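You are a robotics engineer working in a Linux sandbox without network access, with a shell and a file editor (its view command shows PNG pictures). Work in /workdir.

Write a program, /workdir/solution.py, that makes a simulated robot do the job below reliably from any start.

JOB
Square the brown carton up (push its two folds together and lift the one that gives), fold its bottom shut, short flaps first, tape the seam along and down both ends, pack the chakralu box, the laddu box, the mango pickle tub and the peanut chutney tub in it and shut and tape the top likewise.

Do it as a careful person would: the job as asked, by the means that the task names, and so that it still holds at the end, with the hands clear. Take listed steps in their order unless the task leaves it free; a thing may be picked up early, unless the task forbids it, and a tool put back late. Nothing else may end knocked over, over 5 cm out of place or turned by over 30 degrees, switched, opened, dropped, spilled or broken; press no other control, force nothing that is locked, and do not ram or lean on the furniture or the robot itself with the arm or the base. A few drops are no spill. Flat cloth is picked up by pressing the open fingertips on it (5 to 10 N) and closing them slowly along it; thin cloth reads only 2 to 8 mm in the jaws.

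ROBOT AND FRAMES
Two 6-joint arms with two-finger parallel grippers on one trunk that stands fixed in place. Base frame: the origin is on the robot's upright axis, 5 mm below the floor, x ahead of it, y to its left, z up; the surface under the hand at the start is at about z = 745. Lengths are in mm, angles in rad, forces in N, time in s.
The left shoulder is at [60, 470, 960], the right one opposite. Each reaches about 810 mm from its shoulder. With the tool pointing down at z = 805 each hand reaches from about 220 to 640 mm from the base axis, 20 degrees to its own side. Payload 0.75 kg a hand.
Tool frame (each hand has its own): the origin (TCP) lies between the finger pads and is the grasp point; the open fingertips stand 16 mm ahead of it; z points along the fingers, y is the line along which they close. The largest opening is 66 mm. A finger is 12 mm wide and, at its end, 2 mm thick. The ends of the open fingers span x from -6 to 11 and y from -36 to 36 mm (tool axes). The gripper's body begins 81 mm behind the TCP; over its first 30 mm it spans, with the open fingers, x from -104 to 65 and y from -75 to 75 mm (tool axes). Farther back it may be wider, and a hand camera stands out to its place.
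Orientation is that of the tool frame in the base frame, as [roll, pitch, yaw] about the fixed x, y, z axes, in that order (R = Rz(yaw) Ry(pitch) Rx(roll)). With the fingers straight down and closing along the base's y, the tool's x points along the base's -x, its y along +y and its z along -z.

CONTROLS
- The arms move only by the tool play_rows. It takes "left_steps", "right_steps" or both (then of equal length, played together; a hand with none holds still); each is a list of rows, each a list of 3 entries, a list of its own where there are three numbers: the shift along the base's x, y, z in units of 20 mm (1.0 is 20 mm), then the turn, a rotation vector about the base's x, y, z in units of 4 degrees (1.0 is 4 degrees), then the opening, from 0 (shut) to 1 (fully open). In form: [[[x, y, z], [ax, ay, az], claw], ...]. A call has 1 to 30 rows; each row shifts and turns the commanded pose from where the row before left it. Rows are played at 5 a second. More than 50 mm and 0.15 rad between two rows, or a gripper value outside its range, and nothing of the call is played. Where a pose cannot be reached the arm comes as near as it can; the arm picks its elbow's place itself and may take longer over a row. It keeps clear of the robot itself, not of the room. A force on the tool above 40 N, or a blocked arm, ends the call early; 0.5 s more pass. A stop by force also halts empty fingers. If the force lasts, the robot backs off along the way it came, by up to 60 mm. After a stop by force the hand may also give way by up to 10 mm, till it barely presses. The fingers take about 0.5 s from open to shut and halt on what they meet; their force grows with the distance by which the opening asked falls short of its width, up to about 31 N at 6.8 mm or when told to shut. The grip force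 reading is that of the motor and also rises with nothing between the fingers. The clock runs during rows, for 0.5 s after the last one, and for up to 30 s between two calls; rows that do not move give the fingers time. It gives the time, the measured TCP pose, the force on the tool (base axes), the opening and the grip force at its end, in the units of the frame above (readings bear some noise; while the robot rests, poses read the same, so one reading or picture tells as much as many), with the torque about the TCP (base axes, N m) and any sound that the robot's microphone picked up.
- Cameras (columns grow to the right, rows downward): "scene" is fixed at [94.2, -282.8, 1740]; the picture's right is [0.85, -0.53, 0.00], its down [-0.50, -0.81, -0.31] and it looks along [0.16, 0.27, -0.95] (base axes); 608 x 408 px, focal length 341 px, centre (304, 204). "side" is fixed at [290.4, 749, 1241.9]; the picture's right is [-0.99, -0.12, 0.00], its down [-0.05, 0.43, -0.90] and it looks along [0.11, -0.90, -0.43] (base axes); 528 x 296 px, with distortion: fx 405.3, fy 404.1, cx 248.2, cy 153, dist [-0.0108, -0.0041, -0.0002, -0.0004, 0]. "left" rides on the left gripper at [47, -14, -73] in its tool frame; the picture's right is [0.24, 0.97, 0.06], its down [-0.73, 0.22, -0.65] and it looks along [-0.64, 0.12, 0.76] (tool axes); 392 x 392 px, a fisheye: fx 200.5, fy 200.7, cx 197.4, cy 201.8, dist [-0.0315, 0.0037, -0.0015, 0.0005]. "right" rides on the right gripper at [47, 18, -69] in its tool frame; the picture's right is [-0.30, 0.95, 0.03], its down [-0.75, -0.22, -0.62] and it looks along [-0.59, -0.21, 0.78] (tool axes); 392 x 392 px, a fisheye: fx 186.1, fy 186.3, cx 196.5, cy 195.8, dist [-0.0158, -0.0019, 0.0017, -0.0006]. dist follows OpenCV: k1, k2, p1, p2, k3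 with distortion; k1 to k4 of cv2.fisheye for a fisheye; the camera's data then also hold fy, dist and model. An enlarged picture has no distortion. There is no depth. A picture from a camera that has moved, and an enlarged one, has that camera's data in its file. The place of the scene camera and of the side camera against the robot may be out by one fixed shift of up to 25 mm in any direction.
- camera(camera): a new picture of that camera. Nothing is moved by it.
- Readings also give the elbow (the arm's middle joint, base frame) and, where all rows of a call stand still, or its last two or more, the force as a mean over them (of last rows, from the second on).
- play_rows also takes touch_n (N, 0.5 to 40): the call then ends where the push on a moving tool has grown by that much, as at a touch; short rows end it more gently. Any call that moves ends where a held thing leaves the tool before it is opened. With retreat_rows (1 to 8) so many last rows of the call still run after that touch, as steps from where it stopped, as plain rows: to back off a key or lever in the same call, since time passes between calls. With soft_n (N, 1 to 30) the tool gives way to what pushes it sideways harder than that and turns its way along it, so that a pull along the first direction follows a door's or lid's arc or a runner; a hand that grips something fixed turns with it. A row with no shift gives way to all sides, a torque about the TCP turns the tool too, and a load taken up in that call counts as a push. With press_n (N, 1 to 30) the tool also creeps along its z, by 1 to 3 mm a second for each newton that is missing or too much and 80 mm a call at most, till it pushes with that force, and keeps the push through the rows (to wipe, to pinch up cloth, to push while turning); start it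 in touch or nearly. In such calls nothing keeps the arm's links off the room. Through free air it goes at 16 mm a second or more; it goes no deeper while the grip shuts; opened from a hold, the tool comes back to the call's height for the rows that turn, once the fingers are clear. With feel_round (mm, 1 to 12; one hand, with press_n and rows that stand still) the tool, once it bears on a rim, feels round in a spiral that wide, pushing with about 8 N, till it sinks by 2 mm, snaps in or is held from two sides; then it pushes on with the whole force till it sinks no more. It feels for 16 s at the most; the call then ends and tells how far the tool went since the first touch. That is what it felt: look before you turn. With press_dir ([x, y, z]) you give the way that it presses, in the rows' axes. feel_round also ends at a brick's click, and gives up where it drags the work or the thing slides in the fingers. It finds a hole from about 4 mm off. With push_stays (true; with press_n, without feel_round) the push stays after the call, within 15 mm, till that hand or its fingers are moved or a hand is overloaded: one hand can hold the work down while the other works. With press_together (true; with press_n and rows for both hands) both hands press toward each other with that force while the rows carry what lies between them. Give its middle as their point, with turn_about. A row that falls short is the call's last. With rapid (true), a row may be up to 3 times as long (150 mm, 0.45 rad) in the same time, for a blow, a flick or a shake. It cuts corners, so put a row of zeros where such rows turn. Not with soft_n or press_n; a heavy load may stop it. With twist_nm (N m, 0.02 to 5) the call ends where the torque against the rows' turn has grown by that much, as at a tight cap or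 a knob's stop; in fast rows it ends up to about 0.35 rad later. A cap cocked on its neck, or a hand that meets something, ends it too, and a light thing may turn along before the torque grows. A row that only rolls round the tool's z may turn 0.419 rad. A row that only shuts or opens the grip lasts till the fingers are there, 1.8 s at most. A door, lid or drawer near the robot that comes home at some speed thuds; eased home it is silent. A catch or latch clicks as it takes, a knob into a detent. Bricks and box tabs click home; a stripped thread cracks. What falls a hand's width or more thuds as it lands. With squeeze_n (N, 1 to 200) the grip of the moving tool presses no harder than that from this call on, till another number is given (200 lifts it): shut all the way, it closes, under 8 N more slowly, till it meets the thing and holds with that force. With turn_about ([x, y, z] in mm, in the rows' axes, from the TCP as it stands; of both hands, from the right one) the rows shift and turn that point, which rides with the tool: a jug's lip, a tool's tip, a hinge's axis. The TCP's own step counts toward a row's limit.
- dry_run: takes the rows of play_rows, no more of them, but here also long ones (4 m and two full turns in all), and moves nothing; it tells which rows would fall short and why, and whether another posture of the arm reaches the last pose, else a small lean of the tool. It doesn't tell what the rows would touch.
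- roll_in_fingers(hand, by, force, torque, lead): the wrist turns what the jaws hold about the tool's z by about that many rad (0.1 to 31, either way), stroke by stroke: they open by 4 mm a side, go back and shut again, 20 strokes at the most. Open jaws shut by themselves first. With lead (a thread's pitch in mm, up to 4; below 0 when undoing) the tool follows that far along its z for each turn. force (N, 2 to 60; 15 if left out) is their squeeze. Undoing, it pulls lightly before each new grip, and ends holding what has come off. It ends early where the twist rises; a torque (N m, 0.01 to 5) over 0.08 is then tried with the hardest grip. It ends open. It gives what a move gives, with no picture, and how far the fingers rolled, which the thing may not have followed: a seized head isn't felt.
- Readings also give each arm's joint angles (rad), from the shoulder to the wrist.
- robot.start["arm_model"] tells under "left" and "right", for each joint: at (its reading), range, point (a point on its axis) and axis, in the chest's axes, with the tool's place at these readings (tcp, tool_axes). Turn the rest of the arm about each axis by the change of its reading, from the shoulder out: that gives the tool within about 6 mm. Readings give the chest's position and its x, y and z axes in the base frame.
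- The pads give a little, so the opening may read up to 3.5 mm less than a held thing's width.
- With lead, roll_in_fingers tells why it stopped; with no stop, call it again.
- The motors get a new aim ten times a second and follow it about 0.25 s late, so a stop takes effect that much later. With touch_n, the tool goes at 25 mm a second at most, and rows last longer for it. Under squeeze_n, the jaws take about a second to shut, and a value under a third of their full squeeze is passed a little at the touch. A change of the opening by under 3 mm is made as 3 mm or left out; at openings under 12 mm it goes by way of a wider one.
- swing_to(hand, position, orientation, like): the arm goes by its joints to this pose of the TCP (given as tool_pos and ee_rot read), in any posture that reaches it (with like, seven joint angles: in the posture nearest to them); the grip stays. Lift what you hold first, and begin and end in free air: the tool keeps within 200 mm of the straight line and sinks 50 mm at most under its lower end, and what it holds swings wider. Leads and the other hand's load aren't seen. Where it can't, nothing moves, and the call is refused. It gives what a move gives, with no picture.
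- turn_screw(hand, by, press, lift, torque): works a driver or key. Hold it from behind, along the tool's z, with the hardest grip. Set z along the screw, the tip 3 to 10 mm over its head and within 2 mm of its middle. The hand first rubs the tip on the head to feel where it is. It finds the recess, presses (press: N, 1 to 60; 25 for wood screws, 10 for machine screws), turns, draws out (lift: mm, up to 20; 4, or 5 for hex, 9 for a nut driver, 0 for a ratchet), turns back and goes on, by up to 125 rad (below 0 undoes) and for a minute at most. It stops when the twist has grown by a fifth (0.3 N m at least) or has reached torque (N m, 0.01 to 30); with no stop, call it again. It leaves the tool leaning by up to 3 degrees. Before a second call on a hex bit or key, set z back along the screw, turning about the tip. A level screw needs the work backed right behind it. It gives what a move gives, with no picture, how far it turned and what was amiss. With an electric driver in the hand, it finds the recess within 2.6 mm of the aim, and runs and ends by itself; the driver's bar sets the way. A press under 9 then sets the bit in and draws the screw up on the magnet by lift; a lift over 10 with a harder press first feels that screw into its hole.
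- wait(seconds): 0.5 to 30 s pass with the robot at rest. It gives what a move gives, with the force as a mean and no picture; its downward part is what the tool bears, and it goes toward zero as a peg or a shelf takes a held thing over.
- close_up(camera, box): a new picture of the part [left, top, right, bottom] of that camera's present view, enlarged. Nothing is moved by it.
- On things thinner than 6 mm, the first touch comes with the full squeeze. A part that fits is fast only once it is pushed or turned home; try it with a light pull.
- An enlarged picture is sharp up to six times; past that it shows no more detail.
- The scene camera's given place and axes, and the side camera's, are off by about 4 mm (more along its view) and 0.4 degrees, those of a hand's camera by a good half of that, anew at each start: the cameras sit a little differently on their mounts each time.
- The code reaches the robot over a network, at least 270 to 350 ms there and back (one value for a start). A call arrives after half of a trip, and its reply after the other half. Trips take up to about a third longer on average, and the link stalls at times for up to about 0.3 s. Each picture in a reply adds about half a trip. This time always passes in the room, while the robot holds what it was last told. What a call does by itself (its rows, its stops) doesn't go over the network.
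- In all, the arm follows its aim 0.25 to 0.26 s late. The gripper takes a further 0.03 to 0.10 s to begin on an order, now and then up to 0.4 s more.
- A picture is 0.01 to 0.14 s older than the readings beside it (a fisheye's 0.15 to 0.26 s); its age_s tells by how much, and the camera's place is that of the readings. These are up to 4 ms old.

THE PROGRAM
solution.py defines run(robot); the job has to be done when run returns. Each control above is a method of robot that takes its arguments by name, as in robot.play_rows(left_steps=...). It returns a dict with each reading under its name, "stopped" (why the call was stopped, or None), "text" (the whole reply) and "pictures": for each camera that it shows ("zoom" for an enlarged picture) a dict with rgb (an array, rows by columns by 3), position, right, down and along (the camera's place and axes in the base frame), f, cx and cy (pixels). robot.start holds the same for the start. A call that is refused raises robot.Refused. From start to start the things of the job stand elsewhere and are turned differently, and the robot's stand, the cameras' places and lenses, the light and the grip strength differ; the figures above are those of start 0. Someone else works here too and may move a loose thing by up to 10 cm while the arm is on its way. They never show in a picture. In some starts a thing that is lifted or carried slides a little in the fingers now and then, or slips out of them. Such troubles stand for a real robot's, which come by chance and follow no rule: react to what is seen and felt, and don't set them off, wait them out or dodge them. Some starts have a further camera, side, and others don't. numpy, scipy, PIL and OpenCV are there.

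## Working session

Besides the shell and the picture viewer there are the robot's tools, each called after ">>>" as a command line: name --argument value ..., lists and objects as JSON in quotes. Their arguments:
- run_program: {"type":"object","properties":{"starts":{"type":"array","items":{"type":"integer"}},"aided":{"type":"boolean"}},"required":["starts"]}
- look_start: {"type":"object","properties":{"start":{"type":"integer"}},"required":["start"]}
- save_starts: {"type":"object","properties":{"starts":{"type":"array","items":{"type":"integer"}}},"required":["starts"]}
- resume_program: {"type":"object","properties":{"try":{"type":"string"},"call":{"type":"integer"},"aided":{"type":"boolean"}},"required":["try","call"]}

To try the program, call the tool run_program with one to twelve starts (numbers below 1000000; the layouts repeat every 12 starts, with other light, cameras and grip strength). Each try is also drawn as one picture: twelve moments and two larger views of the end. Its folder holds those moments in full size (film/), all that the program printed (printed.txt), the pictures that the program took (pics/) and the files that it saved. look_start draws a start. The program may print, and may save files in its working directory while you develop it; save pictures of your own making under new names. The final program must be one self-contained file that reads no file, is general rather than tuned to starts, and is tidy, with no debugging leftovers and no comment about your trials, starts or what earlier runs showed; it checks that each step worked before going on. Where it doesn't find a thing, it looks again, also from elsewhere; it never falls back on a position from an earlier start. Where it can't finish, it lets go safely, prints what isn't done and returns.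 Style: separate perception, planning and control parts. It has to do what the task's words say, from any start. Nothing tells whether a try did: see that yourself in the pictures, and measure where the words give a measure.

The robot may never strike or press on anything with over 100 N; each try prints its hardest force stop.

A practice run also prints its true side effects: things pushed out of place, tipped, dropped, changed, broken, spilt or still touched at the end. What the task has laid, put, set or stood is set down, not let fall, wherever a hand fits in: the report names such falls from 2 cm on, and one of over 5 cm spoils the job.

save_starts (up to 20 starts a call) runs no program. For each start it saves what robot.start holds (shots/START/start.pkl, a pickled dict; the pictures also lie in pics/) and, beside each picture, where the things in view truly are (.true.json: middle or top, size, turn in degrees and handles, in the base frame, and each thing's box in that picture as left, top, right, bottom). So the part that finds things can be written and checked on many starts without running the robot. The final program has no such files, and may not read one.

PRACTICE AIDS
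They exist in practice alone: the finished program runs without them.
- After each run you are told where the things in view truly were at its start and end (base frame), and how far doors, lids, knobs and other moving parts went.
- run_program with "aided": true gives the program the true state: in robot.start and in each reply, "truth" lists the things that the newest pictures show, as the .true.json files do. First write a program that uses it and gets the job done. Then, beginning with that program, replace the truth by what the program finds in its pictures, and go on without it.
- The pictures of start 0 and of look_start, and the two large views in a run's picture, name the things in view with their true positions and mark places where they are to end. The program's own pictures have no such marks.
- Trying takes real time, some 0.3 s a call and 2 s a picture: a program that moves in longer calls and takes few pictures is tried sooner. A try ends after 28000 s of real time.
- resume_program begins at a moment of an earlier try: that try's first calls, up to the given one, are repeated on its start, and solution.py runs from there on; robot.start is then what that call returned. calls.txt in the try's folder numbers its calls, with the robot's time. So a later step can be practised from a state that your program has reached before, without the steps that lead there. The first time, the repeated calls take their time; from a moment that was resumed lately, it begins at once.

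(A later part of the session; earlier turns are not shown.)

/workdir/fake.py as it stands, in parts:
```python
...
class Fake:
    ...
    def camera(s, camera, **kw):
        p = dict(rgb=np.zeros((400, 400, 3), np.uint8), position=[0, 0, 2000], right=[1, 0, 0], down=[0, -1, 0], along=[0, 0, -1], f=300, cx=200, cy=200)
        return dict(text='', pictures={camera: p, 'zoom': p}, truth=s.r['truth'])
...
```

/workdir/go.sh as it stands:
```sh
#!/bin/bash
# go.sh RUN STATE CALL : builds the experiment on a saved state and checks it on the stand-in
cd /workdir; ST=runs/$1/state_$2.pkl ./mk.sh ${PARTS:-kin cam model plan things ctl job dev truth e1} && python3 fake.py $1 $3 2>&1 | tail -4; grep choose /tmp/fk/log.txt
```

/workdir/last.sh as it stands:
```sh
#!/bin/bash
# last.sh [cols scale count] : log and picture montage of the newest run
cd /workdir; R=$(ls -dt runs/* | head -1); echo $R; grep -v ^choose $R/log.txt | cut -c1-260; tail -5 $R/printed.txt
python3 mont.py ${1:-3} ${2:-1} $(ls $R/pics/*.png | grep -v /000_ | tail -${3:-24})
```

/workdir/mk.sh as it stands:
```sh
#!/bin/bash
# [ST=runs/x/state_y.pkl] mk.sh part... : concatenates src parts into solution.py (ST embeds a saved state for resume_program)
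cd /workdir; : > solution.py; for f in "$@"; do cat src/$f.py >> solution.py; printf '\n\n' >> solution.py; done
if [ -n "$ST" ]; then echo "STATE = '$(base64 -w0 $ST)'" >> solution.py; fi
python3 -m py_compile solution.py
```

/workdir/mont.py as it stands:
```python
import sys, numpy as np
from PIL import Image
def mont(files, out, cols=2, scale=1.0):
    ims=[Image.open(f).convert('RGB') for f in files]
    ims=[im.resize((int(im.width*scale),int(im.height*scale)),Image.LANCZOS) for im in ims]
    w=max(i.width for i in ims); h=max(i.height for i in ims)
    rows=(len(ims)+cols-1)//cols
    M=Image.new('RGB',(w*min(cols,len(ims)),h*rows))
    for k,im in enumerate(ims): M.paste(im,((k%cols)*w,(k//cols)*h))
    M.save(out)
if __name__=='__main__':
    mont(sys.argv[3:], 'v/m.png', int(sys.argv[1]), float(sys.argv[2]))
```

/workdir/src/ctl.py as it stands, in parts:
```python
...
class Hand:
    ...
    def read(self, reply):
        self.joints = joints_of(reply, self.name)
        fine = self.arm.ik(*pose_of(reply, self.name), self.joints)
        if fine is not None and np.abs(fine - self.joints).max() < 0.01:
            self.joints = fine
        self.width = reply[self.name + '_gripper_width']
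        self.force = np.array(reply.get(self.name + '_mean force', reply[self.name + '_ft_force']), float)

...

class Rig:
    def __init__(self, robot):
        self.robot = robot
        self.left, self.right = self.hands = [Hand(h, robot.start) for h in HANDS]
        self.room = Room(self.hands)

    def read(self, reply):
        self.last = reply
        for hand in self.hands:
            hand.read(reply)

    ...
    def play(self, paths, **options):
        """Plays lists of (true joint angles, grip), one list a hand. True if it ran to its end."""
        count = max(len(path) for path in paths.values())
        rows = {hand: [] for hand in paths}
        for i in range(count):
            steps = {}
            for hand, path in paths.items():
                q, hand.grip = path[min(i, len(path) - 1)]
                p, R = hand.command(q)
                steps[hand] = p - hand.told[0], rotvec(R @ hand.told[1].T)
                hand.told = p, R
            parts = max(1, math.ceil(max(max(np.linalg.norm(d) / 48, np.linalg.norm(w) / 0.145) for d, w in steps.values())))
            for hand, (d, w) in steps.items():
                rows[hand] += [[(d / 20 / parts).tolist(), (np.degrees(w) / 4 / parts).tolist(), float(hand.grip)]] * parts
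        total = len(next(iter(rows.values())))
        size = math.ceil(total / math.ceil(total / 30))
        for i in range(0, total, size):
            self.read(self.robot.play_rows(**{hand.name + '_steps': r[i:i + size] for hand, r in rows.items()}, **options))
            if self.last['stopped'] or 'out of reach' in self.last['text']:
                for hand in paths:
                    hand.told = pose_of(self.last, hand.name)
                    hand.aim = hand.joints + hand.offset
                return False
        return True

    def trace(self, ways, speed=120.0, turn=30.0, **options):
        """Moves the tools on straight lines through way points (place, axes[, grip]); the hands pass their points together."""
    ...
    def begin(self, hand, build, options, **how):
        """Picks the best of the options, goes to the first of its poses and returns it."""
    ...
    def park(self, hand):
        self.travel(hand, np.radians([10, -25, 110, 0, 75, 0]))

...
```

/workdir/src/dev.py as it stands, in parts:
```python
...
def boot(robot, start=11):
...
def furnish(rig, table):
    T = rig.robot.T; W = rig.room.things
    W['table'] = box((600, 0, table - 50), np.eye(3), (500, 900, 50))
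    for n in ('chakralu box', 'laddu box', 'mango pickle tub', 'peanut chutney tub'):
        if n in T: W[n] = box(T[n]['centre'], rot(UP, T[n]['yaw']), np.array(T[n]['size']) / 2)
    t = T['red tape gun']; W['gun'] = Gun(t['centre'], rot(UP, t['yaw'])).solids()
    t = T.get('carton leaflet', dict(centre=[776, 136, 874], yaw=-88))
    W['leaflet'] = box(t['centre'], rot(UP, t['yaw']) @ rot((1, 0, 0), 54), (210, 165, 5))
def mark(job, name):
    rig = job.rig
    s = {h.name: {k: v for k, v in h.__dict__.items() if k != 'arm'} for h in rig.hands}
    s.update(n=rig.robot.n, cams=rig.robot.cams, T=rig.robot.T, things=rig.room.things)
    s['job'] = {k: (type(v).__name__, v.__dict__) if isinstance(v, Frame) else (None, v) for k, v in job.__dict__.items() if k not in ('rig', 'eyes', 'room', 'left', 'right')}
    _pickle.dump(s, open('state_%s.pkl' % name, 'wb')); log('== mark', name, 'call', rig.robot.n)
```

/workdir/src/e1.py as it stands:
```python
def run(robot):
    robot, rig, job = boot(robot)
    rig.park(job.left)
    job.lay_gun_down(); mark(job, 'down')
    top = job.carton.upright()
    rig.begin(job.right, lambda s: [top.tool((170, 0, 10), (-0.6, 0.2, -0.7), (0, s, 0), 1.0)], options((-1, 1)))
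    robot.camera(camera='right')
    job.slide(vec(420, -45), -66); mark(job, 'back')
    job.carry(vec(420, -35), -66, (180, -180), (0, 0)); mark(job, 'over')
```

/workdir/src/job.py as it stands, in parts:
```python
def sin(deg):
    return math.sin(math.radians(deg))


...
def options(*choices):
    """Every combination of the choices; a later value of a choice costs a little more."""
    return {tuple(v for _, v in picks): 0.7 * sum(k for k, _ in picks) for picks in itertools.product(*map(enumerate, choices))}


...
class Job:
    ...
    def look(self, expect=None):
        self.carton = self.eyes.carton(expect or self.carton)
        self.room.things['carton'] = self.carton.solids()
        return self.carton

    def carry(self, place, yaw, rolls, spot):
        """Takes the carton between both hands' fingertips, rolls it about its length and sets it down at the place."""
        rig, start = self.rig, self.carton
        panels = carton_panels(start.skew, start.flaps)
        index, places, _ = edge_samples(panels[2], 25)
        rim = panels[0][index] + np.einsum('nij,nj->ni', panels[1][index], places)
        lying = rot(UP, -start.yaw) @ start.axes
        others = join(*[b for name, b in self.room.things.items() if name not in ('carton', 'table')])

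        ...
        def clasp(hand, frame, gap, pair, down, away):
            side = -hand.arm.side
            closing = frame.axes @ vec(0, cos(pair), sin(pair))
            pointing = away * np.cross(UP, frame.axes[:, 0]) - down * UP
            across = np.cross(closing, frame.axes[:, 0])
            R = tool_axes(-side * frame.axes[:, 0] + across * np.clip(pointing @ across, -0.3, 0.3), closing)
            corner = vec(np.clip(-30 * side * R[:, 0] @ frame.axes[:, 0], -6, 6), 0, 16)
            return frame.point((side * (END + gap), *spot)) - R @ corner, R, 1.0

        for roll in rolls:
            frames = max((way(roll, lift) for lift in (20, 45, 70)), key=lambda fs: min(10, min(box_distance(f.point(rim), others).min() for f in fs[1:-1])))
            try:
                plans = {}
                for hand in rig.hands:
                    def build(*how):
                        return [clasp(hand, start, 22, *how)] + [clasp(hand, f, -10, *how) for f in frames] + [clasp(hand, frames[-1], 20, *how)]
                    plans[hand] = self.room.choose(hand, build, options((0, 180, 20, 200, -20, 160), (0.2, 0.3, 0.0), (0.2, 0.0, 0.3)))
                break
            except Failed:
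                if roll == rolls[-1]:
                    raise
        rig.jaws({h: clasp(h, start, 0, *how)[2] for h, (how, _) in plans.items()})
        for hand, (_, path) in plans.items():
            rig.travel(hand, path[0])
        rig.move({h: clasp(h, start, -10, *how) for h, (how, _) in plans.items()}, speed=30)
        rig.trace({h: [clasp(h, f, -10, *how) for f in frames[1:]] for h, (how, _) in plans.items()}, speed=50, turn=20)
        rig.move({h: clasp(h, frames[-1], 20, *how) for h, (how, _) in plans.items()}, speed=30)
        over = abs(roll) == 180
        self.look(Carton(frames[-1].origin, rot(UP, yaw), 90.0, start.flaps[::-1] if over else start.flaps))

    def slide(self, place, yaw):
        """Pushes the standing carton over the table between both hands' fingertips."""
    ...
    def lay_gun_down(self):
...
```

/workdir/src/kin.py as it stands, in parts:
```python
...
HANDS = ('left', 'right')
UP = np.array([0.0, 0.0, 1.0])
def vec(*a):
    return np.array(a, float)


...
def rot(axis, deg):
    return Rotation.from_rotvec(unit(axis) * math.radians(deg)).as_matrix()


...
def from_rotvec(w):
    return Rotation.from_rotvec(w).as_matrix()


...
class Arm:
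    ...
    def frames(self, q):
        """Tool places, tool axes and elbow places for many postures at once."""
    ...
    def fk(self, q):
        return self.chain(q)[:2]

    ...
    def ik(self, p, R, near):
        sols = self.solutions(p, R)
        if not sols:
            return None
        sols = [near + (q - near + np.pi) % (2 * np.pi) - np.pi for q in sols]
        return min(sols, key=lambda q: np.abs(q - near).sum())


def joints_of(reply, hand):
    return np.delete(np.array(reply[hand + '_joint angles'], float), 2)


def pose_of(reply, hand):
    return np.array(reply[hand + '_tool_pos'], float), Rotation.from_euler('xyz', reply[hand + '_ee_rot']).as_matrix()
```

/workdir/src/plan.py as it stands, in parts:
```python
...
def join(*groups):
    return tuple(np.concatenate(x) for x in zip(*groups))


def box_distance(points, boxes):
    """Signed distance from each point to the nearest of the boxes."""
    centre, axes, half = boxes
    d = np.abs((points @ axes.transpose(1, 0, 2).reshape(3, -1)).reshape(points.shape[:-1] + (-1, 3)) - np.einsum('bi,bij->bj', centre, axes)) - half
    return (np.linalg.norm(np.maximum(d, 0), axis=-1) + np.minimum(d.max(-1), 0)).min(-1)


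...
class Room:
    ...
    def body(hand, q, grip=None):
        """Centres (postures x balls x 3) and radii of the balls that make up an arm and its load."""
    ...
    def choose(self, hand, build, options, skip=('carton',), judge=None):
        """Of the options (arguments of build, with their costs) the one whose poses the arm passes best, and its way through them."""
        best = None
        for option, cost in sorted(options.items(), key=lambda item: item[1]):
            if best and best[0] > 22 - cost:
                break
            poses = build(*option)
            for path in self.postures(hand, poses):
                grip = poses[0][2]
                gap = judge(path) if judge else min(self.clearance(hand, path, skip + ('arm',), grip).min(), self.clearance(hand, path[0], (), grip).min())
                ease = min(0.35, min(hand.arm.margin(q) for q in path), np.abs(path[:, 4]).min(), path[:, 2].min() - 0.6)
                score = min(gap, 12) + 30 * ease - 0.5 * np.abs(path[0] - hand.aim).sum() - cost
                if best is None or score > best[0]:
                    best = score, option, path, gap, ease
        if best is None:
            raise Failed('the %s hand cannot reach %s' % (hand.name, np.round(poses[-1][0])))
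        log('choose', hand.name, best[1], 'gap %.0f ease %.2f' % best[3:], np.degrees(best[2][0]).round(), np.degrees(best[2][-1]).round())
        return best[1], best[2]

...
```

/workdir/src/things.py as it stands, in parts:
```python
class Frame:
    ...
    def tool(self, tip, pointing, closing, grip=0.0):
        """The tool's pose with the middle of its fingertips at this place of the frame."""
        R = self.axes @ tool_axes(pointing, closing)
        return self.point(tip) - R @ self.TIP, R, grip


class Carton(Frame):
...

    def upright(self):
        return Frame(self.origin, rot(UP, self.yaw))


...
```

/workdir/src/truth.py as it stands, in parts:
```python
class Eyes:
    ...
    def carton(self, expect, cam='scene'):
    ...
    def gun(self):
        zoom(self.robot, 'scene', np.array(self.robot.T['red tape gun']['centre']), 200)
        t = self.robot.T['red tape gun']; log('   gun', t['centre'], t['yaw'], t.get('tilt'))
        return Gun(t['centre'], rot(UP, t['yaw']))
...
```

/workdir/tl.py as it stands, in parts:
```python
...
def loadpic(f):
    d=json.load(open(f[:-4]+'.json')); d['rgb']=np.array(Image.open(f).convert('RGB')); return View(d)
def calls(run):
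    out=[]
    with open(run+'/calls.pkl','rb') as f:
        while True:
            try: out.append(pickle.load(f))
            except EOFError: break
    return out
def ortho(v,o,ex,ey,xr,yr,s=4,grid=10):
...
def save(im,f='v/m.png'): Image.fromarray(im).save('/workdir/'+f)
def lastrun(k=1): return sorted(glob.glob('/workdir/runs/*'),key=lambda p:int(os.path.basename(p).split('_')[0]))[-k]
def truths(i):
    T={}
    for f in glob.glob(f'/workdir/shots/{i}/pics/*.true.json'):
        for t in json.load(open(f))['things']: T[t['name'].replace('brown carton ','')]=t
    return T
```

```bash
cd /workdir; python3 - <<'EOF'
s=open('/workdir/src/plan.py').read()
s=s.replace("""np.degrees(best[2][-1]).round())
""","""np.degrees(best[2][-1]).round(), nearest(self, hand, best[2], skip) if best[3] < 8 else '')
""")
open('/workdir/src/plan.py','w').write(s)
open('/workdir/src/dev.py','a').write('''def nearest(room, hand, path, skip):
    c, r = room.body(hand, path); out = []
    for n, b in room.things.items():
        d = box_distance(c, b) - r
        if n in skip: d = d[:1]
        if d.min() < 8: out.append((n, round(d.min()), *map(int, np.unravel_index(d.argmin(), d.shape))))
    return out, len(path)
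''')
EOF
sed -i 's/(180, -180), (0, 0)/(180, -180), (0, -25)/' src/e1.py; ./go.sh 062_start11 taped 150 | tail -4
```

```text
choose left (1, 60) gap 8 ease 0.35 [ 63.  18. 129.  24. -29. -15.] [ 43.  19. 128. -40. -31.  24.] ([('base', 8, 0, 30)], 9)
choose right (-1, 40) gap 24 ease 0.34 [  21.   50.   54.   37.   91. -113.] [  20.   38.   76.   42.   74. -109.] 
choose left (200, 0.2, 0.2) gap 18 ease 0.15 [ 44.  33. 132. -18. -62. 164.] [ 43.  38. 131. -19. -67. -17.] 
choose right (-20, 0.2, 0.0) gap -11 ease 0.11 [12. 59. 68. 73. 96. 71.] [  14.   63.   66.   73.   94. -110.] ([('mango pickle tub', -11, 3, 37)], 48)
```

```bash
cd /workdir; python3 - <<'EOF'
s=open('/workdir/src/job.py').read()
s=s.replace("def carry(self, place, yaw, rolls, spot):","def carry(self, place, yaw, rolls, spot, pairs=(0, 180, 20, 200, -20, 160)):").replace("options((0, 180, 20, 200, -20, 160), (0.2","options(pairs, (0.2")
open('/workdir/src/job.py','w').write(s)
EOF
sed -i 's/(180, -180), (0, -25)/(180, -180), (0, -8), (60, -60, 120, -120, 80, -80, 100, -100)/' src/e1.py; ./go.sh 062_start11 taped 150 | tail -2;  sed -i 's/(180, -180)/(-180,)/' src/e1.py; ./go.sh 062_start11 taped 150 | tail -2
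```

```text
choose left (-120, 0.3, 0.2) gap -3 ease 0.35 [ 51.  33. 134.  -1. -68. 119.] [ 50.  45. 131.  -2. -77. -61.] ([('base', -1, 47, 45), ('table', -3, 46, 30)], 48)
choose right (-120, 0.3, 0.0) gap -20 ease 0.12 [ 12.  54.  80.  83.  91. 165.] [ 13.  63.  75.  84.  89. -19.] ([('table', -10, 46, 24), ('mango pickle tub', -20, 47, 25)], 48)
choose left (60, 0.3, 0.2) gap -3 ease 0.35 [ 51.  33. 134.  -1. -68. -61.] [ 50.  45. 131.  -2. -77. 119.] ([('base', -1, 47, 45), ('table', -3, 46, 29)], 48)
choose right (60, 0.3, 0.2) gap -22 ease 0.18 [ 12.  49.  89.  86.  82. -18.] [ 13.  57.  85.  88.  81. 157.] ([('table', -3, 45, 35), ('mango pickle tub', -22, 47, 40)], 48)
```

```bash
cd /workdir; python3 - <<'EOF'
s=open('/workdir/src/job.py').read()
s=s.replace("def carry(self, place, yaw, rolls, spot, pairs=(0, 180, 20, 200, -20, 160)):","def carry(self, place, yaw, rolls, spot):").replace("options(pairs, (0.2","options((0, 180, 20, 200, -20, 160), (0.2")
s=s.replace("""        over = abs(roll) == 180
        self.look(Carton(frames[-1].origin, rot(UP, yaw), 90.0, start.flaps[::-1] if over else start.flaps))
""","""        end = Carton(frames[-1].origin, frames[-1].axes, 90.0, start.flaps)
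        self.look(end.flipped() if end.axes[2, 2] < -0.5 else end)
""")
open('/workdir/src/job.py','w').write(s)
s=open('/workdir/src/things.py').read()
s=s.replace("""    def upright(self):""","""    def flipped(self):
        \"\"\"The same carton, told from its other end.\"\"\"
        return Carton(self.origin, self.axes @ rot((1, 0, 0), 180), 180 - self.skew, self.flaps[::-1][:, [2, 1, 0, 3]])

    def upright(self):""")
open('/workdir/src/things.py','w').write(s)
EOF
sed -i 's/job.carry.*/job.carry(vec(420, -35), -70, (90, -90), (0, -8)); mark(job, "lying"); job.carry(vec(420, -35), -70, (int(-90 * np.sign(job.carton.axes[2, 1] * 1.0)) * -1,), (0, -30)); mark(job, "over")/' src/e1.py; ./go.sh 062_start11 taped 150 | tail -4
```

```text
choose left (-20, 0.3, 0.2) gap 9 ease 0.35 [ 39.  32. 130. -34. -64.  31.] [ 44.  43. 130. -11. -78. -69.] 
choose right (-20, 0.3, 0.2) gap -8 ease 0.23 [13. 57. 69. 72. 96. 72.] [ 13.  54.  91.  94.  81. -36.] ([('mango pickle tub', -8, 2, 37)], 30)
choose left (180, 0.2, 0.2) gap 2 ease 0.35 [ 37.  48. 125. -22. -84.  93.] [ 36.  40. 128. -36. -68.   8.] ([('table', 2, 0, 29)], 30)
choose right (-20, 0.3, 0.2) gap -19 ease 0.21 [ 13.  57.  85.  93.  81. -32.] [  13.   58.   75.   74.   90. -114.] ([('mango pickle tub', -19, 0, 24)], 30)
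```

```bash
cd /workdir; cat > /tmp/lay.py <<'EOF'
import sys; sys.path.insert(0,'/workdir')
from tl import *
ims=[]
for i in range(12):
    v=loadpic(f'/workdir/shots/{i}/pics/000_scene.png'); T=truths(i); s=0.33
    im=ortho(v,vec(0,0,742),vec(0,-1,0),vec(1,0,0),(-600,800),(100,900),s,0).copy()
    px=lambda p:(int((-p[1]+600)*s),int((900-p[0])*s))
    F=rot(UP,-72); P=[vec(410,-10,0)+F@vec(a,b,0) for a,b in((-270,-125),(270,-125),(270,125),(-270,125))]
    cv2.polylines(im,[np.array([px(p) for p in P])],True,(0,255,255),1)
    for y in(-470,470): cv2.circle(im,px((60,y)),int(560*s),(255,255,0),1)
    for n in ('chakralu box','laddu box','mango pickle tub','peanut chutney tub'):
        if n in T: cv2.circle(im,px(T[n]['centre']),int((48 if 'box' in n else 28)*s),(255,0,255),1)
    if 'red tape gun' in T:
        g=T['red tape gun']; A=rot(UP,g['yaw']); cv2.polylines(im,[np.array([px(g['centre']+A@vec(a,b,0)) for a,b in((-153,-28),(153,-62),(37,62),(-153,-6))])],True,(255,0,0),1)
    cv2.putText(im,str(i),(4,20),0,0.7,(255,255,255),2); ims.append(im)
save(np.vstack([np.hstack(ims[k:k+4]) for k in(0,4,8)]))
EOF
python3 /tmp/lay.py
```

```text
(no output)
```

View /workdir/v/m.png

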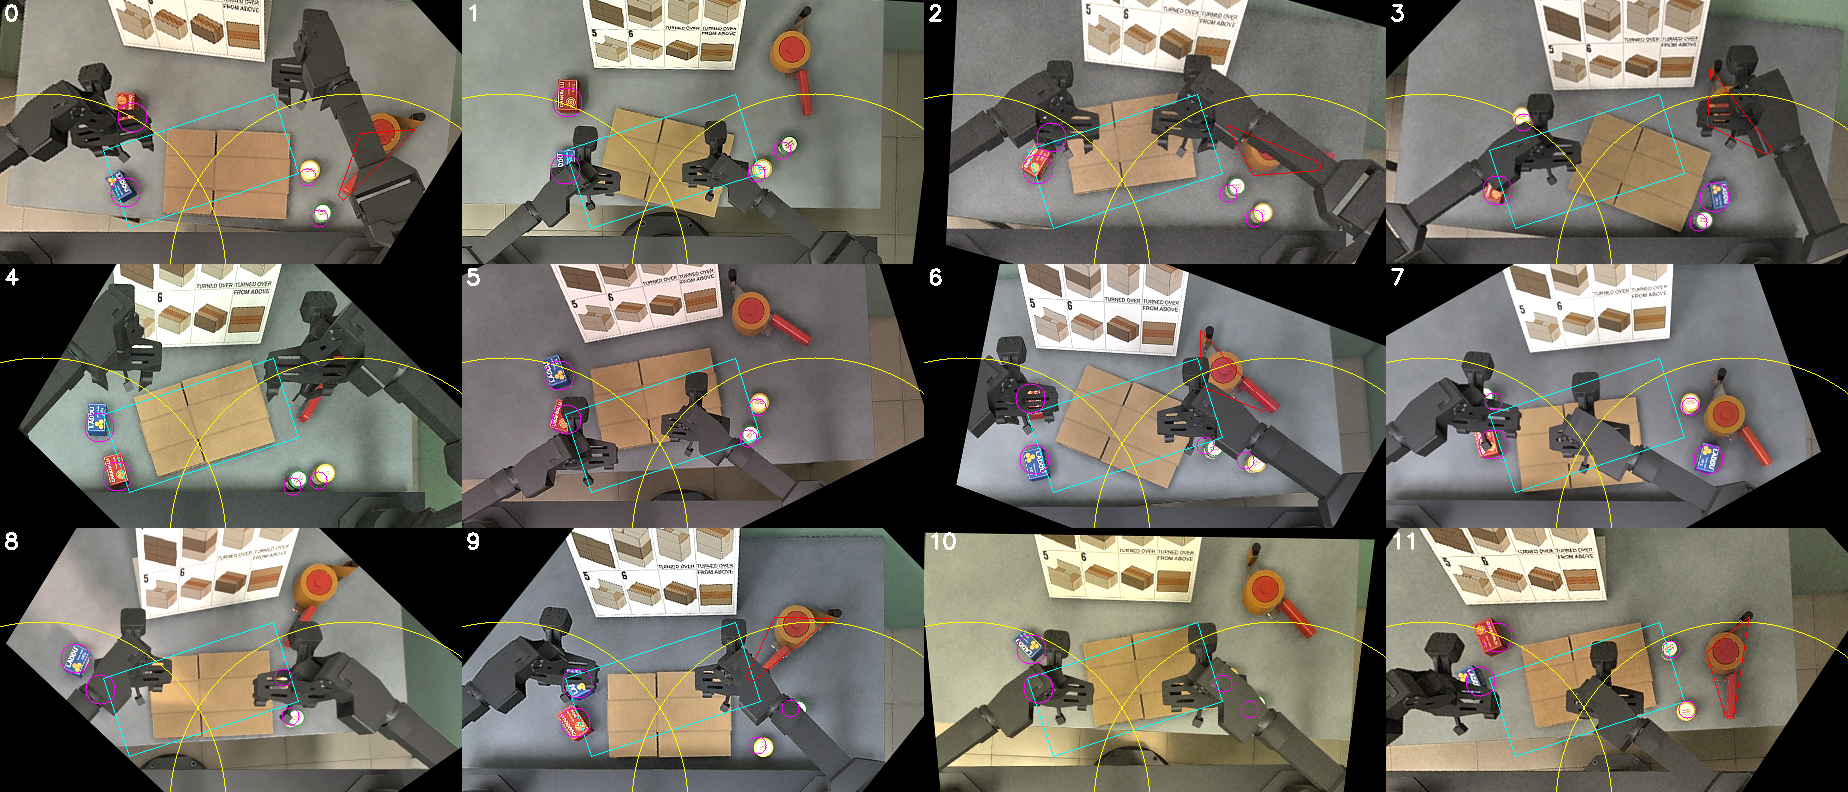

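```bash
cd /workdir; python3 - <<'EOF'
s=open('/workdir/src/job.py').read()
s=s.replace("def carry(self, place, yaw, rolls, spot):","def carry(self, place, yaw, rolls):")
s=s.replace("""            try:
                plans = {}
""","""            spot = (start.axes[2] + frames[-1].axes[2])[1:] * (30, 22)
            try:
                plans = {}
""").replace("(0.2, 0.3, 0.0), (0.2, 0.0, 0.3)","(0.4, 0.25), (0.2, 0.0, 0.35)").replace("-0.3, 0.3), closing)","-0.4, 0.4), closing)")
open('/workdir/src/job.py','w').write(s)
EOF
cat > src/e1.py <<'EOF'
def run(robot):
    robot, rig, job = boot(robot)
    rig.park(job.left)
    job.lay_gun_down(); mark(job, 'down')
    top = job.carton.upright()
    rig.begin(job.right, lambda s: [top.tool((170, 0, 10), (-0.6, 0.2, -0.7), (0, s, 0), 1.0)], options((-1, 1)))
    robot.camera(camera='right')
    job.slide(vec(420, -45), -64); mark(job, 'back')
    job.carry(vec(420, -35), -66, (90, -90)); mark(job, "lying")
    job.carry(vec(420, -35), -66, (-90 if job.carton.axes[2, 1] < 0 else 90,)); mark(job, "over")
EOF
./go.sh 062_start11 taped 150 | tail -4
```

```text
choose left (180, 0.25, 0.0) gap 19 ease 0.13 [ 38.  24. 131. 149.  54.  13.] [ 44.  41. 132. 158.  83. -87.] 
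choose right (-20, 0.4, 0.2) gap 22 ease 0.14 [ 14.  62.  48.  69. 101.  86.] [ 12.  48.  96.  91.  82. -35.] 
choose left (180, 0.4, 0.2) gap 23 ease 0.35 [ 42.  41. 131. -12. -82.  92.] [ 46.  33. 133. -23. -54.   6.] 
choose right (-20, 0.4, 0.35) gap 3 ease 0.22 [ 13.  51.  88.  93.  78. -30.] [  13.   58.   76.   70.   92. -115.] ([('mango pickle tub', 3, 0, 24)], 30)
```

>>> resume_program --try "062_start11" --call 150 --aided true

```text
start 11: the program crashed; ended at 523 s after 30 calls; force stops 2, the hardest at 40 N; side effects: the hand isn't clear of parcel; picture: runs/063_start11/film.png
truly, at the start (base frame, mm): brown carton middle [446.0, 51.0, 744.0], turned -79.0 degrees; chakralu box middle [569.0, 262.0, 762.0], turned -157.0 degrees; brown carton inside top [402.0, 43.0, 820.0], turned -79.0 degrees; laddu box middle [435.0, 315.0, 760.0], turned -155.0 degrees; mango pickle tub middle [531.0, -264.0, 761.0], turned -56.0 degrees; peanut chutney tub middle [350.0, -313.0, 761.0], turned -83.0 degrees; brown carton back bottom flap middle [386.0, -113.0, 753.0], turned to 0.0 degrees (shut 90.0, open 0.0); brown carton back wall middle [474.0, -96.0, 753.0], turned to 178.0 degrees (shut 90.0, open 0.0); brown carton left bottom flap middle [356.0, 70.0, 750.0], turned to 0.0 degrees (shut 90.0, open 0.0); brown carton front bottom flap middle [359.0, 35.0, 744.0], turned to 0.0 degrees (shut 90.0, open 0.0); brown carton left wall middle [440.0, 85.0, 750.0], turned to 2.0 degrees (shut 90.0, open 0.0); brown carton back top flap middle [561.0, -80.0, 753.0], turned to 0.0 degrees (shut 90.0, open 0.0); brown carton left top flap middle [523.0, 101.0, 750.0], turned to 0.0 degrees (shut 90.0, open 0.0); brown carton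 front top flap middle [533.0, 67.0, 744.0], turned to 0.0 degrees (shut 90.0, open 0.0); red tape gun middle [482.0, -432.0, 771.0], turned -3.0 degrees
truly, at the end (base frame, mm): brown carton middle [366.0, -118.0, 868.0], turned -47.0 degrees; chakralu box middle [569.0, 262.0, 762.0], turned -157.0 degrees; brown carton inside top [423.0, -66.0, 913.0], turned -47.0 degrees; laddu box middle [435.0, 315.0, 760.0], turned -155.0 degrees; mango pickle tub middle [534.0, -264.0, 761.0], turned -56.0 degrees; peanut chutney tub middle [350.0, -313.0, 761.0], turned -83.0 degrees; brown carton right bottom flap middle [473.0, -120.0, 915.0], turned to 90.0 degrees (shut 90.0, open 0.0); brown carton left wall middle [347.0, 17.0, 868.0], turned to 90.0 degrees (shut 90.0, open 0.0); brown carton right wall middle [499.0, -147.0, 868.0], turned to 90.0 degrees (shut 90.0, open 0.0); brown carton left bottom flap middle [373.0, -11.0, 915.0], turned to 90.0 degrees (shut 90.0, open 0.0); brown carton front bottom flap middle [394.0, -92.0, 919.0], turned to 90.3 degrees (shut 90.0, open 0.0); brown carton left top flap middle [347.0, 17.0, 783.0], turned to -0.0 degrees (shut 90.0, open 0.0); brown carton back bottom flap middle [451.0, -39.0, 919.0], turned to 90.3 degrees (shut 90.0, open 0.0); brown carton back wall middle [479.0, -13.0, 868.0], turned to 90.0 degrees (shut 90.0, open 0.0); brown carton right top flap middle [499.0, -148.0, 783.0], turned to 0.0 degrees (shut 90.0, open 0.0); brown carton back top flap middle [478.0, -14.0, 779.0], turned to 1.4 degrees (shut 90.0, open 0.0)
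truly, parts that move: brown carton back bottom flap turns from 90 (shut) to 0 (open) degrees: 0 at the start, 0 to 90.3 on the way, 90.3 at the end; brown carton back wall turns from 90 (shut) to 0 (open) degrees: 178 at the start, 90 to 178 on the way, 90 at the end; brown carton left bottom flap turns from 90 (shut) to 0 (open) degrees: 0 at the start, 0 to 90 on the way, 90 at the end; brown carton front bottom flap turns from 90 (shut) to 0 (open) degrees: 0 at the start, 0 to 90.3 on the way, 90.3 at the end; brown carton left wall turns from 90 (shut) to 0 (open) degrees: 2 at the start, 2 to 90 on the way, 90 at the end; brown carton back top flap turns from 90 (shut) to 0 (open) degrees: 0 at the start, 0 to 9.3 on the way, 1.4 at the end; brown carton left top flap turns from 90 (shut) to 0 (open) degrees: 0 at the start, 0 to 0 on the way, -0 at the end; brown carton front top flap turns from 90 (shut) to 0 (open) degrees: 0 at the start, 0 to 1.7 on the way, 1.1 at the end
Traceback (most recent call last):
  File "solution.py", line 1074, in run
    job.carry(vec(420, -35), -66, (-90 if job.carton.axes[2, 1] < 0 else 90,)); mark(job, "over")
    ~~~~~~~~~^^^^^^^^^^^^^^^^^^^^^^^^^^^^^^^^^^^^^^^^^^^^^^^^^^^^^^^^^^^^^^^^^
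  File "solution.py", line 725, in carry
    plans[hand] = self.room.choose(hand, build, options((0, 180, 20, 200, -20, 160), (0.4, 0.25), (0.2, 0.0, 0.35)))
                  ~~~~~~~~~~~~~~~~^^^^^^^^^^^^^^^^^^^^^^^^^^^^^^^^^^^^^^^^^^^^^^^^^^^^^^^^^^^^^^^^^^^^^^^^^^^^^^^^^^
  File "solution.py", line 337, in choose
    raise Failed('the %s hand cannot reach %s' % (hand.name, np.round(poses[-1][0])))
<run_path>.Failed: the right hand cannot reach [ 461. -182.  851.]
```

```bash
cd /workdir; ./last.sh 3 0.8 5 | sed 's/  */ /g'
```

```text
runs/063_start11
 gun [480.0, -445.0, 771.0] -16.0 0
== mark down call 161
#171 carton [406.8 -56.4 868.1] az -64.0 up [0.0, 0.0, 1.0] skew 90 [[90, 90, 90, 90], [2, 0, 0, 0]] n 11
== mark back call 171
#178 play_rows stopped in row 12 (right hand): the force on the tool passed its limit at 40 N (the readings are from after the stop); the commanded pose is now the measured one
#179 play_rows stopped in row 15 (right hand): the force on the tool passed its limit at 40 N (the readings are from after the stop); the commanded pose is now the measured one
#180 carton [422.8 -65.4 868.1] az -47.2 up [0.0, 0.0, -1.0] skew 90 [[1, 0, 1, 0], [90, 90, 90, 90]] n 11
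== mark lying call 180
 plans[hand] = self.room.choose(hand, build, options((0, 180, 20, 200, -20, 160), (0.4, 0.25), (0.2, 0.0, 0.35)))
 ~~~~~~~~~~~~~~~~^^^^^^^^^^^^^^^^^^^^^^^^^^^^^^^^^^^^^^^^^^^^^^^^^^^^^^^^^^^^^^^^^^^^^^^^^^^^^^^^^^
 File "solution.py", line 337, in choose
 raise Failed('the %s hand cannot reach %s' % (hand.name, np.round(poses[-1][0])))
<run_path>.Failed: the right hand cannot reach [ 461. -182. 851.]
```

View /workdir/v/m.png

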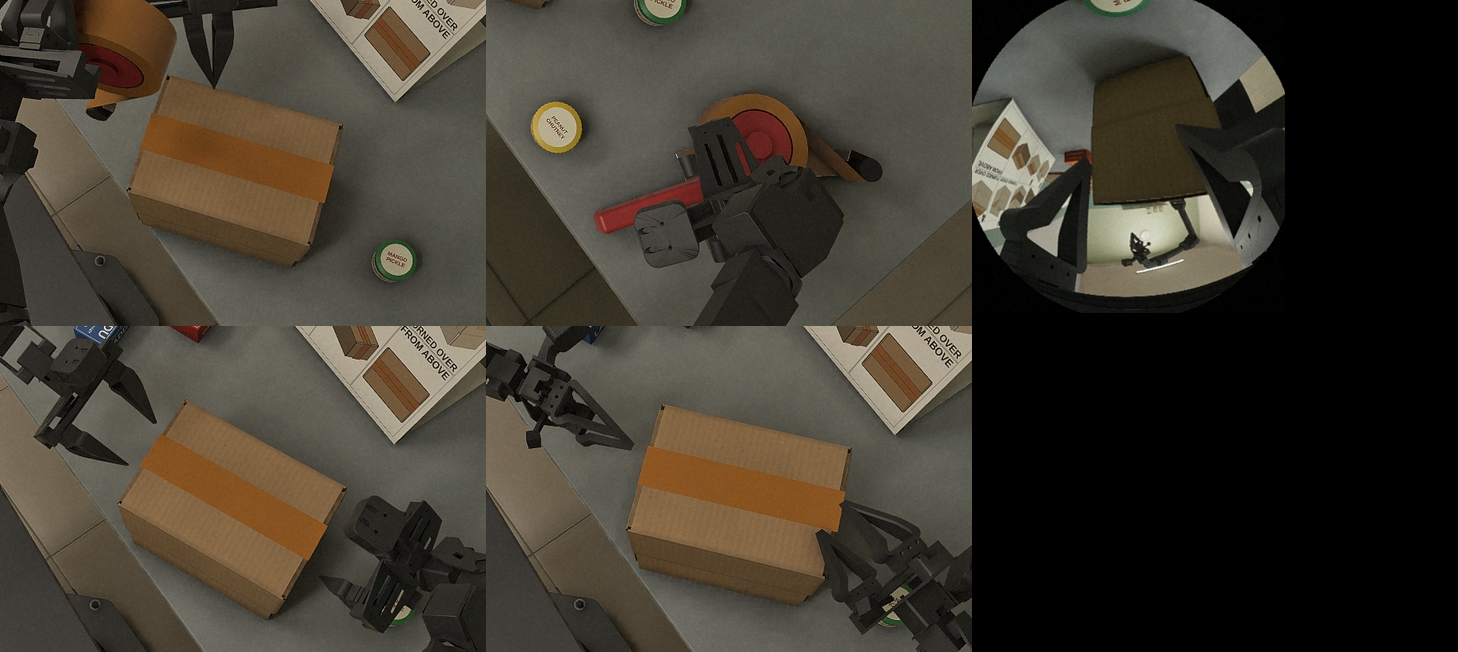

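```bash
cd /workdir; python3 - <<'EOF'
from tl import *
exec(open('src/kin.py').read())
import glob
for run in sorted(glob.glob('runs/0[3-6]*')):
    if not os.path.exists(run+'/calls.pkl'): continue
    prev=None
    for n,name,kw,r in calls(run):
        if name=='play_rows' and prev is not None:
            for h in HANDS:
                rows=kw.get(h+'_steps')
                if not rows: continue
                A=Arm(h); q=joints_of(prev,h); p,R=pose_of(prev,h); Q=[q]
                for d,w,g in rows:
                    p=p+np.array(d)*20; R=from_rotvec(np.radians(w)*4)@R; q=A.ik(p,R,q)
                    if q is None: break
                    Q.append(q)
                Q=np.degrees(Q); st=r['stopped'] and h in r['stopped']
                if st:
                    k=int(r['text'].split('in row ')[1].split()[0]); Q=Q[:k+1]
                if len(Q)<2: continue
                V=np.diff(Q,axis=0)*5; lever=np.sin(np.radians(Q[1:,2]-11.3)/2)*.3
                m=np.abs(V[:,2])/lever; i=-1 if st else m.argmax()
                if st or (m.max()>130): print(run[5:8],n,h[0],'STOP' if st else '    ','el %.0f rate %.0f sh %.0f  m %.0f'%(Q[1:][i,2],V[i,2],V[i,1],m[i]), '%.0f'%np.linalg.norm(prev[h+'_ft_force']) if st else '')
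        if 'left_tool_pos' in r: prev=r
im=np.array(Image.open(glob.glob('runs/063_start11/pics/*right.png')[-1]).convert('RGB'))[50:270,110:330].astype(float)
save(cv2.resize(np.clip(im*3,0,255).astype(np.uint8),None,fx=2,fy=2))
EOF
```

```text
031 96 r      el 48 rate 23 sh -21  m 247 
032 88 r      el 54 rate -23 sh 6  m 215 
033 111 r      el 50 rate 25 sh -13  m 252 
036 146 l      el 71 rate -23 sh 11  m 157 
036 151 r      el 34 rate -8 sh 5  m 134 
036 155 r STOP el 48 rate 6 sh -4  m 63 22
036 157 r STOP el 47 rate 3 sh -3  m 31 18
036 159 r      el 20 rate -14 sh 6  m 640 
039 38 r      el 51 rate 14 sh -18  m 136 
039 45 r      el 58 rate -18 sh -14  m 150 
039 46 r      el 55 rate 15 sh -9  m 138 
039 55 r      el 42 rate -29 sh 5  m 372 
039 60 r      el 55 rate 20 sh -3  m 177 
041 34 r      el 73 rate -30 sh 20  m 191 
041 36 r      el 60 rate -36 sh 25  m 289 
044 40 r      el 60 rate -18 sh 13  m 146 
047 29 r      el 59 rate -22 sh 14  m 184 
050 31 r      el 49 rate -21 sh 14  m 213 
050 59 r      el 52 rate -24 sh 5  m 230 
050 64 r      el 57 rate 25 sh -26  m 215 
051 75 r      el 51 rate -25 sh 5  m 244 
051 80 r      el 55 rate 16 sh -22  m 147 
051 93 r STOP el 112 rate -0 sh 1  m 2 38
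051 96 l STOP el 110 rate 0 sh -0  m 0 25
051 99 l STOP el 110 rate -0 sh 0  m 1 25
051 102 l STOP el 110 rate 0 sh 0  m 0 20
051 105 l STOP el 110 rate 0 sh 0  m 0 22
052 65 r      el 51 rate -26 sh 8  m 254 
053 70 r      el 58 rate 24 sh -24  m 205 
054 112 l      el 71 rate -34 sh 16  m 230 
058 114 l      el 55 rate -50 sh 24  m 441 
058 123 l      el 45 rate -14 sh 9  m 160 
058 124 l STOP el 51 rate 2 sh 2  m 21 20
058 131 r STOP el 60 rate 3 sh -3  m 26 2
058 132 r STOP el 59 rate 0 sh -2  m 4 7
058 133 r STOP el 60 rate 2 sh -3  m 15 5
058 134 l      el 41 rate -38 sh 5  m 503 
059 123 l      el 55 rate -50 sh 24  m 445 
059 135 l      el 46 rate -14 sh 9  m 154 
059 149 l      el 32 rate -29 sh 4  m 539 
060 124 l      el 28 rate -90 sh 45  m 2055 
060 125 l      el 23 rate 22 sh -20  m 687 
060 141 r STOP el 46 rate 3 sh -4  m 34 20
062 91 r      el 52 rate -16 sh 8  m 152 
062 98 r      el 53 rate 24 sh -29  m 225 
062 128 l      el 60 rate -43 sh 22  m 350 
062 148 l      el 51 rate -18 sh -2  m 172 
063 163 r      el 69 rate -19 sh 9  m 132 
063 169 r      el 54 rate -17 sh 10  m 156 
063 178 r STOP el 97 rate 3 sh 5  m 13 14
063 179 r STOP el 97 rate -1 sh 4  m 4 6
```

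View /workdir/v/m.png

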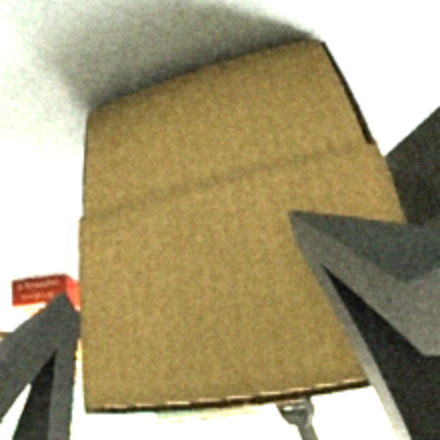

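```bash
cd /workdir; python3 - <<'EOF'
from tr import *
off={'left':(np.radians([0,-.1,.3,.1,-1.2,-3.6]),vec(-4,-1.1,.2)),'right':(np.radians([.1,-.6,0,.7,-.9,1.4]),vec(-1.6,-2.5,-2.7))}
for n,name,kw,r in calls('runs/063_start11'):
    T={t['name'].replace('brown carton ',''):t for t in r.get('truth') or []}
    if n<174 or name!='play_rows': continue
    c,F,fl=carton(T); s=''
    for h in HANDS:
        p,R=Arm(h).fk(joints_of(r,h)+off[h][0]); p=p+off[h][1]
        s+=' %s %s %s F%s'%(h[0],F.T@(p+R@vec(2.5,33,16)-c),F.T@(p+R@vec(2.5,-33,16)-c),np.round(F.T@r[h+'_ft_force']))
    print(n,len(kw.get('right_steps',[])),c,np.round(F[2],2).tolist(),s)
EOF
sed -n 1,200p runs/063_start11/calls.txt | tail -8; ls runs/063_start11/film
```

```text
174 17 [406.8 -56.4 868.1] [0.0, 0.0, 1.0]  l [-135.5   -2.1    7.5] [-135.1   60.1   29.6] F[-9. -2.  3.] r [133.8  55.5 111.5] [166.6  53.   54.3] F[ -4. -14.   0.]
175 17 [406.8 -56.4 868.1] [0.0, 0.0, 1.0]  l [-135.5   -2.1    7.5] [-135.1   60.1   29.6] F[-8. -2.  4.] r [137.6  59.5  13.1] [138.2  -2.8  34.9] F[-1. -6.  3.]
176 6 [412.3 -60.6 868.6] [0.0, 0.0, 1.0]  l [-116.3   -4.5   -0.3] [-116.4   57.9   21.4] F[-24.  -3.   4.] r [116.3  60.6  12.4] [115.9  -1.7  34.2] F[17. 19. -4.]
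177 19 [411.4 -67.6 868.1] [-0.0, 0.0, 1.0]  l [-117.6   49.9   44. ] [-108.3   78.6  102.7] F[ 4. -0.  5.] r [93.9 31.5 91.5] [ 75.5 -25.9  64.5] F[ 6. 13. -2.]
178 19 [420.2 -58.6 867.9] [0.0, -0.0, 1.0]  l [-118.2   39.4    1.7] [-117.2   38.1   67.7] F[ 6.  0. -9.] r [ 93.6   3.  125.4] [ 76.5 -30.8  71.4] F[-0. -4.  3.]
179 21 [423.9 -66.4 874.8] [-0.06, -0.0, 1.0]  l [-141.4   43.5  -30.4] [-151.2   31.1   33.7] F[-0.  1. -4.] r [ 95.9 -12.4 128.3] [ 86.6 -31.1  65.7] F[1. 0. 3.]
173 499.1 s play_rows
174 503.5 s play_rows
175 508.0 s play_rows
176 510.1 s play_rows
177 514.8 s play_rows
178 518.0 s play_rows
179 521.8 s play_rows
180 522.2 s close_up
00_270s.png
01_286s.png
02_303s.png
03_323s.png
04_341s.png
05_360s.png
06_400s.png
07_424s.png
08_448s.png
09_473s.png
10_499s.png
11_523s.png
```

```bash
cd /workdir
cat > tips.py <<'EOF'
from tr import *
off={'left':(np.radians([0,-.1,.3,.1,-1.2,-3.6]),vec(-4,-1.1,.2)),'right':(np.radians([.1,-.6,0,.7,-.9,1.4]),vec(-1.6,-2.5,-2.7))}
np.set_printoptions(precision=0)
F0=None
for n,name,kw,r in calls(lastrun()):
    T={t['name'].replace('brown carton ',''):t for t in r.get('truth') or []}
    if name!='play_rows' or not('left_steps' in kw and 'right_steps' in kw): continue
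    c,F,fl=carton(T); s=''
    if F0 is not None and F[:,2]@F0[:,2]<0: F=F@rot((1,0,0),180)
    F0=F
    for h in HANDS:
        p,R=Arm(h).fk(joints_of(r,h)+off[h][0]); p=p+off[h][1]
        s+=' %s %s %s F%s'%(h[0],F.T@(p+R@vec(2.5,33,16)-c),F.T@(p+R@vec(2.5,-33,16)-c),np.round(F.T@r[h+'_ft_force']))
    print(' '.join(('%d %s %s %s %s'%(n,c,np.round(F[2],2).tolist(),s,r['stopped'] or '')).replace('. ',' ').replace('.]',']').split()))
EOF
sed -i 's|size = math.ceil(total / math.ceil(total / 30))|size = math.ceil(total / math.ceil(total / self.ROWS))|; s|^class Rig:|class Rig:\n    ROWS = 30\n|' src/ctl.py
python3 - <<'EOF'
s=open('/workdir/src/job.py').read()
s=s.replace("        rig.trace({h: [clasp(h, f, -10, *how) for f in frames[1:]] for h, (how, _) in plans.items()}, speed=50, turn=20)\n","        rig.ROWS = 3; rig.trace({h: [clasp(h, f, -10, *how) for f in frames[1:]] for h, (how, _) in plans.items()}, speed=50, turn=20); rig.ROWS = 30\n")
open('/workdir/src/job.py','w').write(s)
EOF
cat > src/e1.py <<'EOF'
def run(robot):
    robot, rig, job = boot(robot)
    job.carry(vec(420, -35), -66, (90, -90)); mark(job, "lying")
EOF
./go.sh 063_start11 back 171 | tail -2
```

```text
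choose left (200, 0.4, 0.2) gap 12 ease 0.14 [ 47.  20. 132. -14. -41. 165.] [ 45.  41. 132. -18. -85.  72.] 
choose right (-20, 0.4, 0.2) gap 22 ease 0.22 [ 13.  58.  57.  67. 100.  82.] [ 12.  48.  96.  91.  82. -35.] 
```

>>> resume_program --try "063_start11" --call 171 --aided true

```text
start 11: the program ran to its end; ended at 529 s after 17 calls; force stops 2, the hardest at 40 N; side effects: the hand isn't clear of parcel; picture: runs/064_start11/film.png
truly, at the start (base frame, mm): brown carton middle [446.0, 51.0, 744.0], turned -79.0 degrees; chakralu box middle [569.0, 262.0, 762.0], turned -157.0 degrees; brown carton inside top [402.0, 43.0, 820.0], turned -79.0 degrees; laddu box middle [435.0, 315.0, 760.0], turned -155.0 degrees; mango pickle tub middle [531.0, -264.0, 761.0], turned -56.0 degrees; peanut chutney tub middle [350.0, -313.0, 761.0], turned -83.0 degrees; brown carton back bottom flap middle [386.0, -113.0, 753.0], turned to 0.0 degrees (shut 90.0, open 0.0); brown carton back wall middle [474.0, -96.0, 753.0], turned to 178.0 degrees (shut 90.0, open 0.0); brown carton left bottom flap middle [356.0, 70.0, 750.0], turned to 0.0 degrees (shut 90.0, open 0.0); brown carton front bottom flap middle [359.0, 35.0, 744.0], turned to 0.0 degrees (shut 90.0, open 0.0); brown carton left wall middle [440.0, 85.0, 750.0], turned to 2.0 degrees (shut 90.0, open 0.0); brown carton back top flap middle [561.0, -80.0, 753.0], turned to 0.0 degrees (shut 90.0, open 0.0); brown carton left top flap middle [523.0, 101.0, 750.0], turned to 0.0 degrees (shut 90.0, open 0.0); brown carton front top flap middle [533.0, 67.0, 744.0], turned to 0.0 degrees (shut 90.0, open 0.0); red tape gun middle [482.0, -432.0, 771.0], turned -3.0 degrees
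truly, at the end (base frame, mm): brown carton middle [367.0, -115.0, 868.0], turned -48.0 degrees; chakralu box middle [569.0, 262.0, 762.0], turned -157.0 degrees; brown carton inside top [424.0, -63.0, 913.0], turned -48.0 degrees; laddu box middle [435.0, 315.0, 760.0], turned -155.0 degrees; mango pickle tub middle [534.0, -264.0, 761.0], turned -56.0 degrees; peanut chutney tub middle [350.0, -313.0, 761.0], turned -83.0 degrees; brown carton left wall middle [348.0, 20.0, 868.0], turned to 90.0 degrees (shut 90.0, open 0.0); brown carton right bottom flap middle [473.0, -117.0, 915.0], turned to 90.0 degrees (shut 90.0, open 0.0); brown carton left bottom flap middle [374.0, -8.0, 915.0], turned to 90.0 degrees (shut 90.0, open 0.0); brown carton right wall middle [499.0, -146.0, 868.0], turned to 90.0 degrees (shut 90.0, open 0.0); brown carton left top flap middle [348.0, 20.0, 783.0], turned to -0.0 degrees (shut 90.0, open 0.0); brown carton front bottom flap middle [395.0, -89.0, 919.0], turned to 90.3 degrees (shut 90.0, open 0.0); brown carton back bottom flap middle [452.0, -37.0, 919.0], turned to 90.3 degrees (shut 90.0, open 0.0); brown carton back wall middle [480.0, -11.0, 868.0], turned to 90.0 degrees (shut 90.0, open 0.0); brown carton right top flap middle [499.0, -146.0, 783.0], turned to -0.0 degrees (shut 90.0, open 0.0); brown carton back top flap middle [480.0, -11.0, 779.0], turned to 0.7 degrees (shut 90.0, open 0.0)
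truly, parts that move: brown carton back bottom flap turns from 90 (shut) to 0 (open) degrees: 0 at the start, 0 to 90.3 on the way, 90.3 at the end; brown carton back wall turns from 90 (shut) to 0 (open) degrees: 178 at the start, 90 to 178 on the way, 90 at the end; brown carton left bottom flap turns from 90 (shut) to 0 (open) degrees: 0 at the start, 0 to 90 on the way, 90 at the end; brown carton front bottom flap turns from 90 (shut) to 0 (open) degrees: 0 at the start, 0 to 90.3 on the way, 90.3 at the end; brown carton left wall turns from 90 (shut) to 0 (open) degrees: 2 at the start, 2 to 90 on the way, 90 at the end; brown carton back top flap turns from 90 (shut) to 0 (open) degrees: 0 at the start, 0 to 9.5 on the way, 0.7 at the end; brown carton left top flap turns from 90 (shut) to 0 (open) degrees: 0 at the start, 0 to 0 on the way, -0 at the end; brown carton front top flap turns from 90 (shut) to 0 (open) degrees: 0 at the start, -0.7 to 1.7 on the way, -0.7 at the end
```

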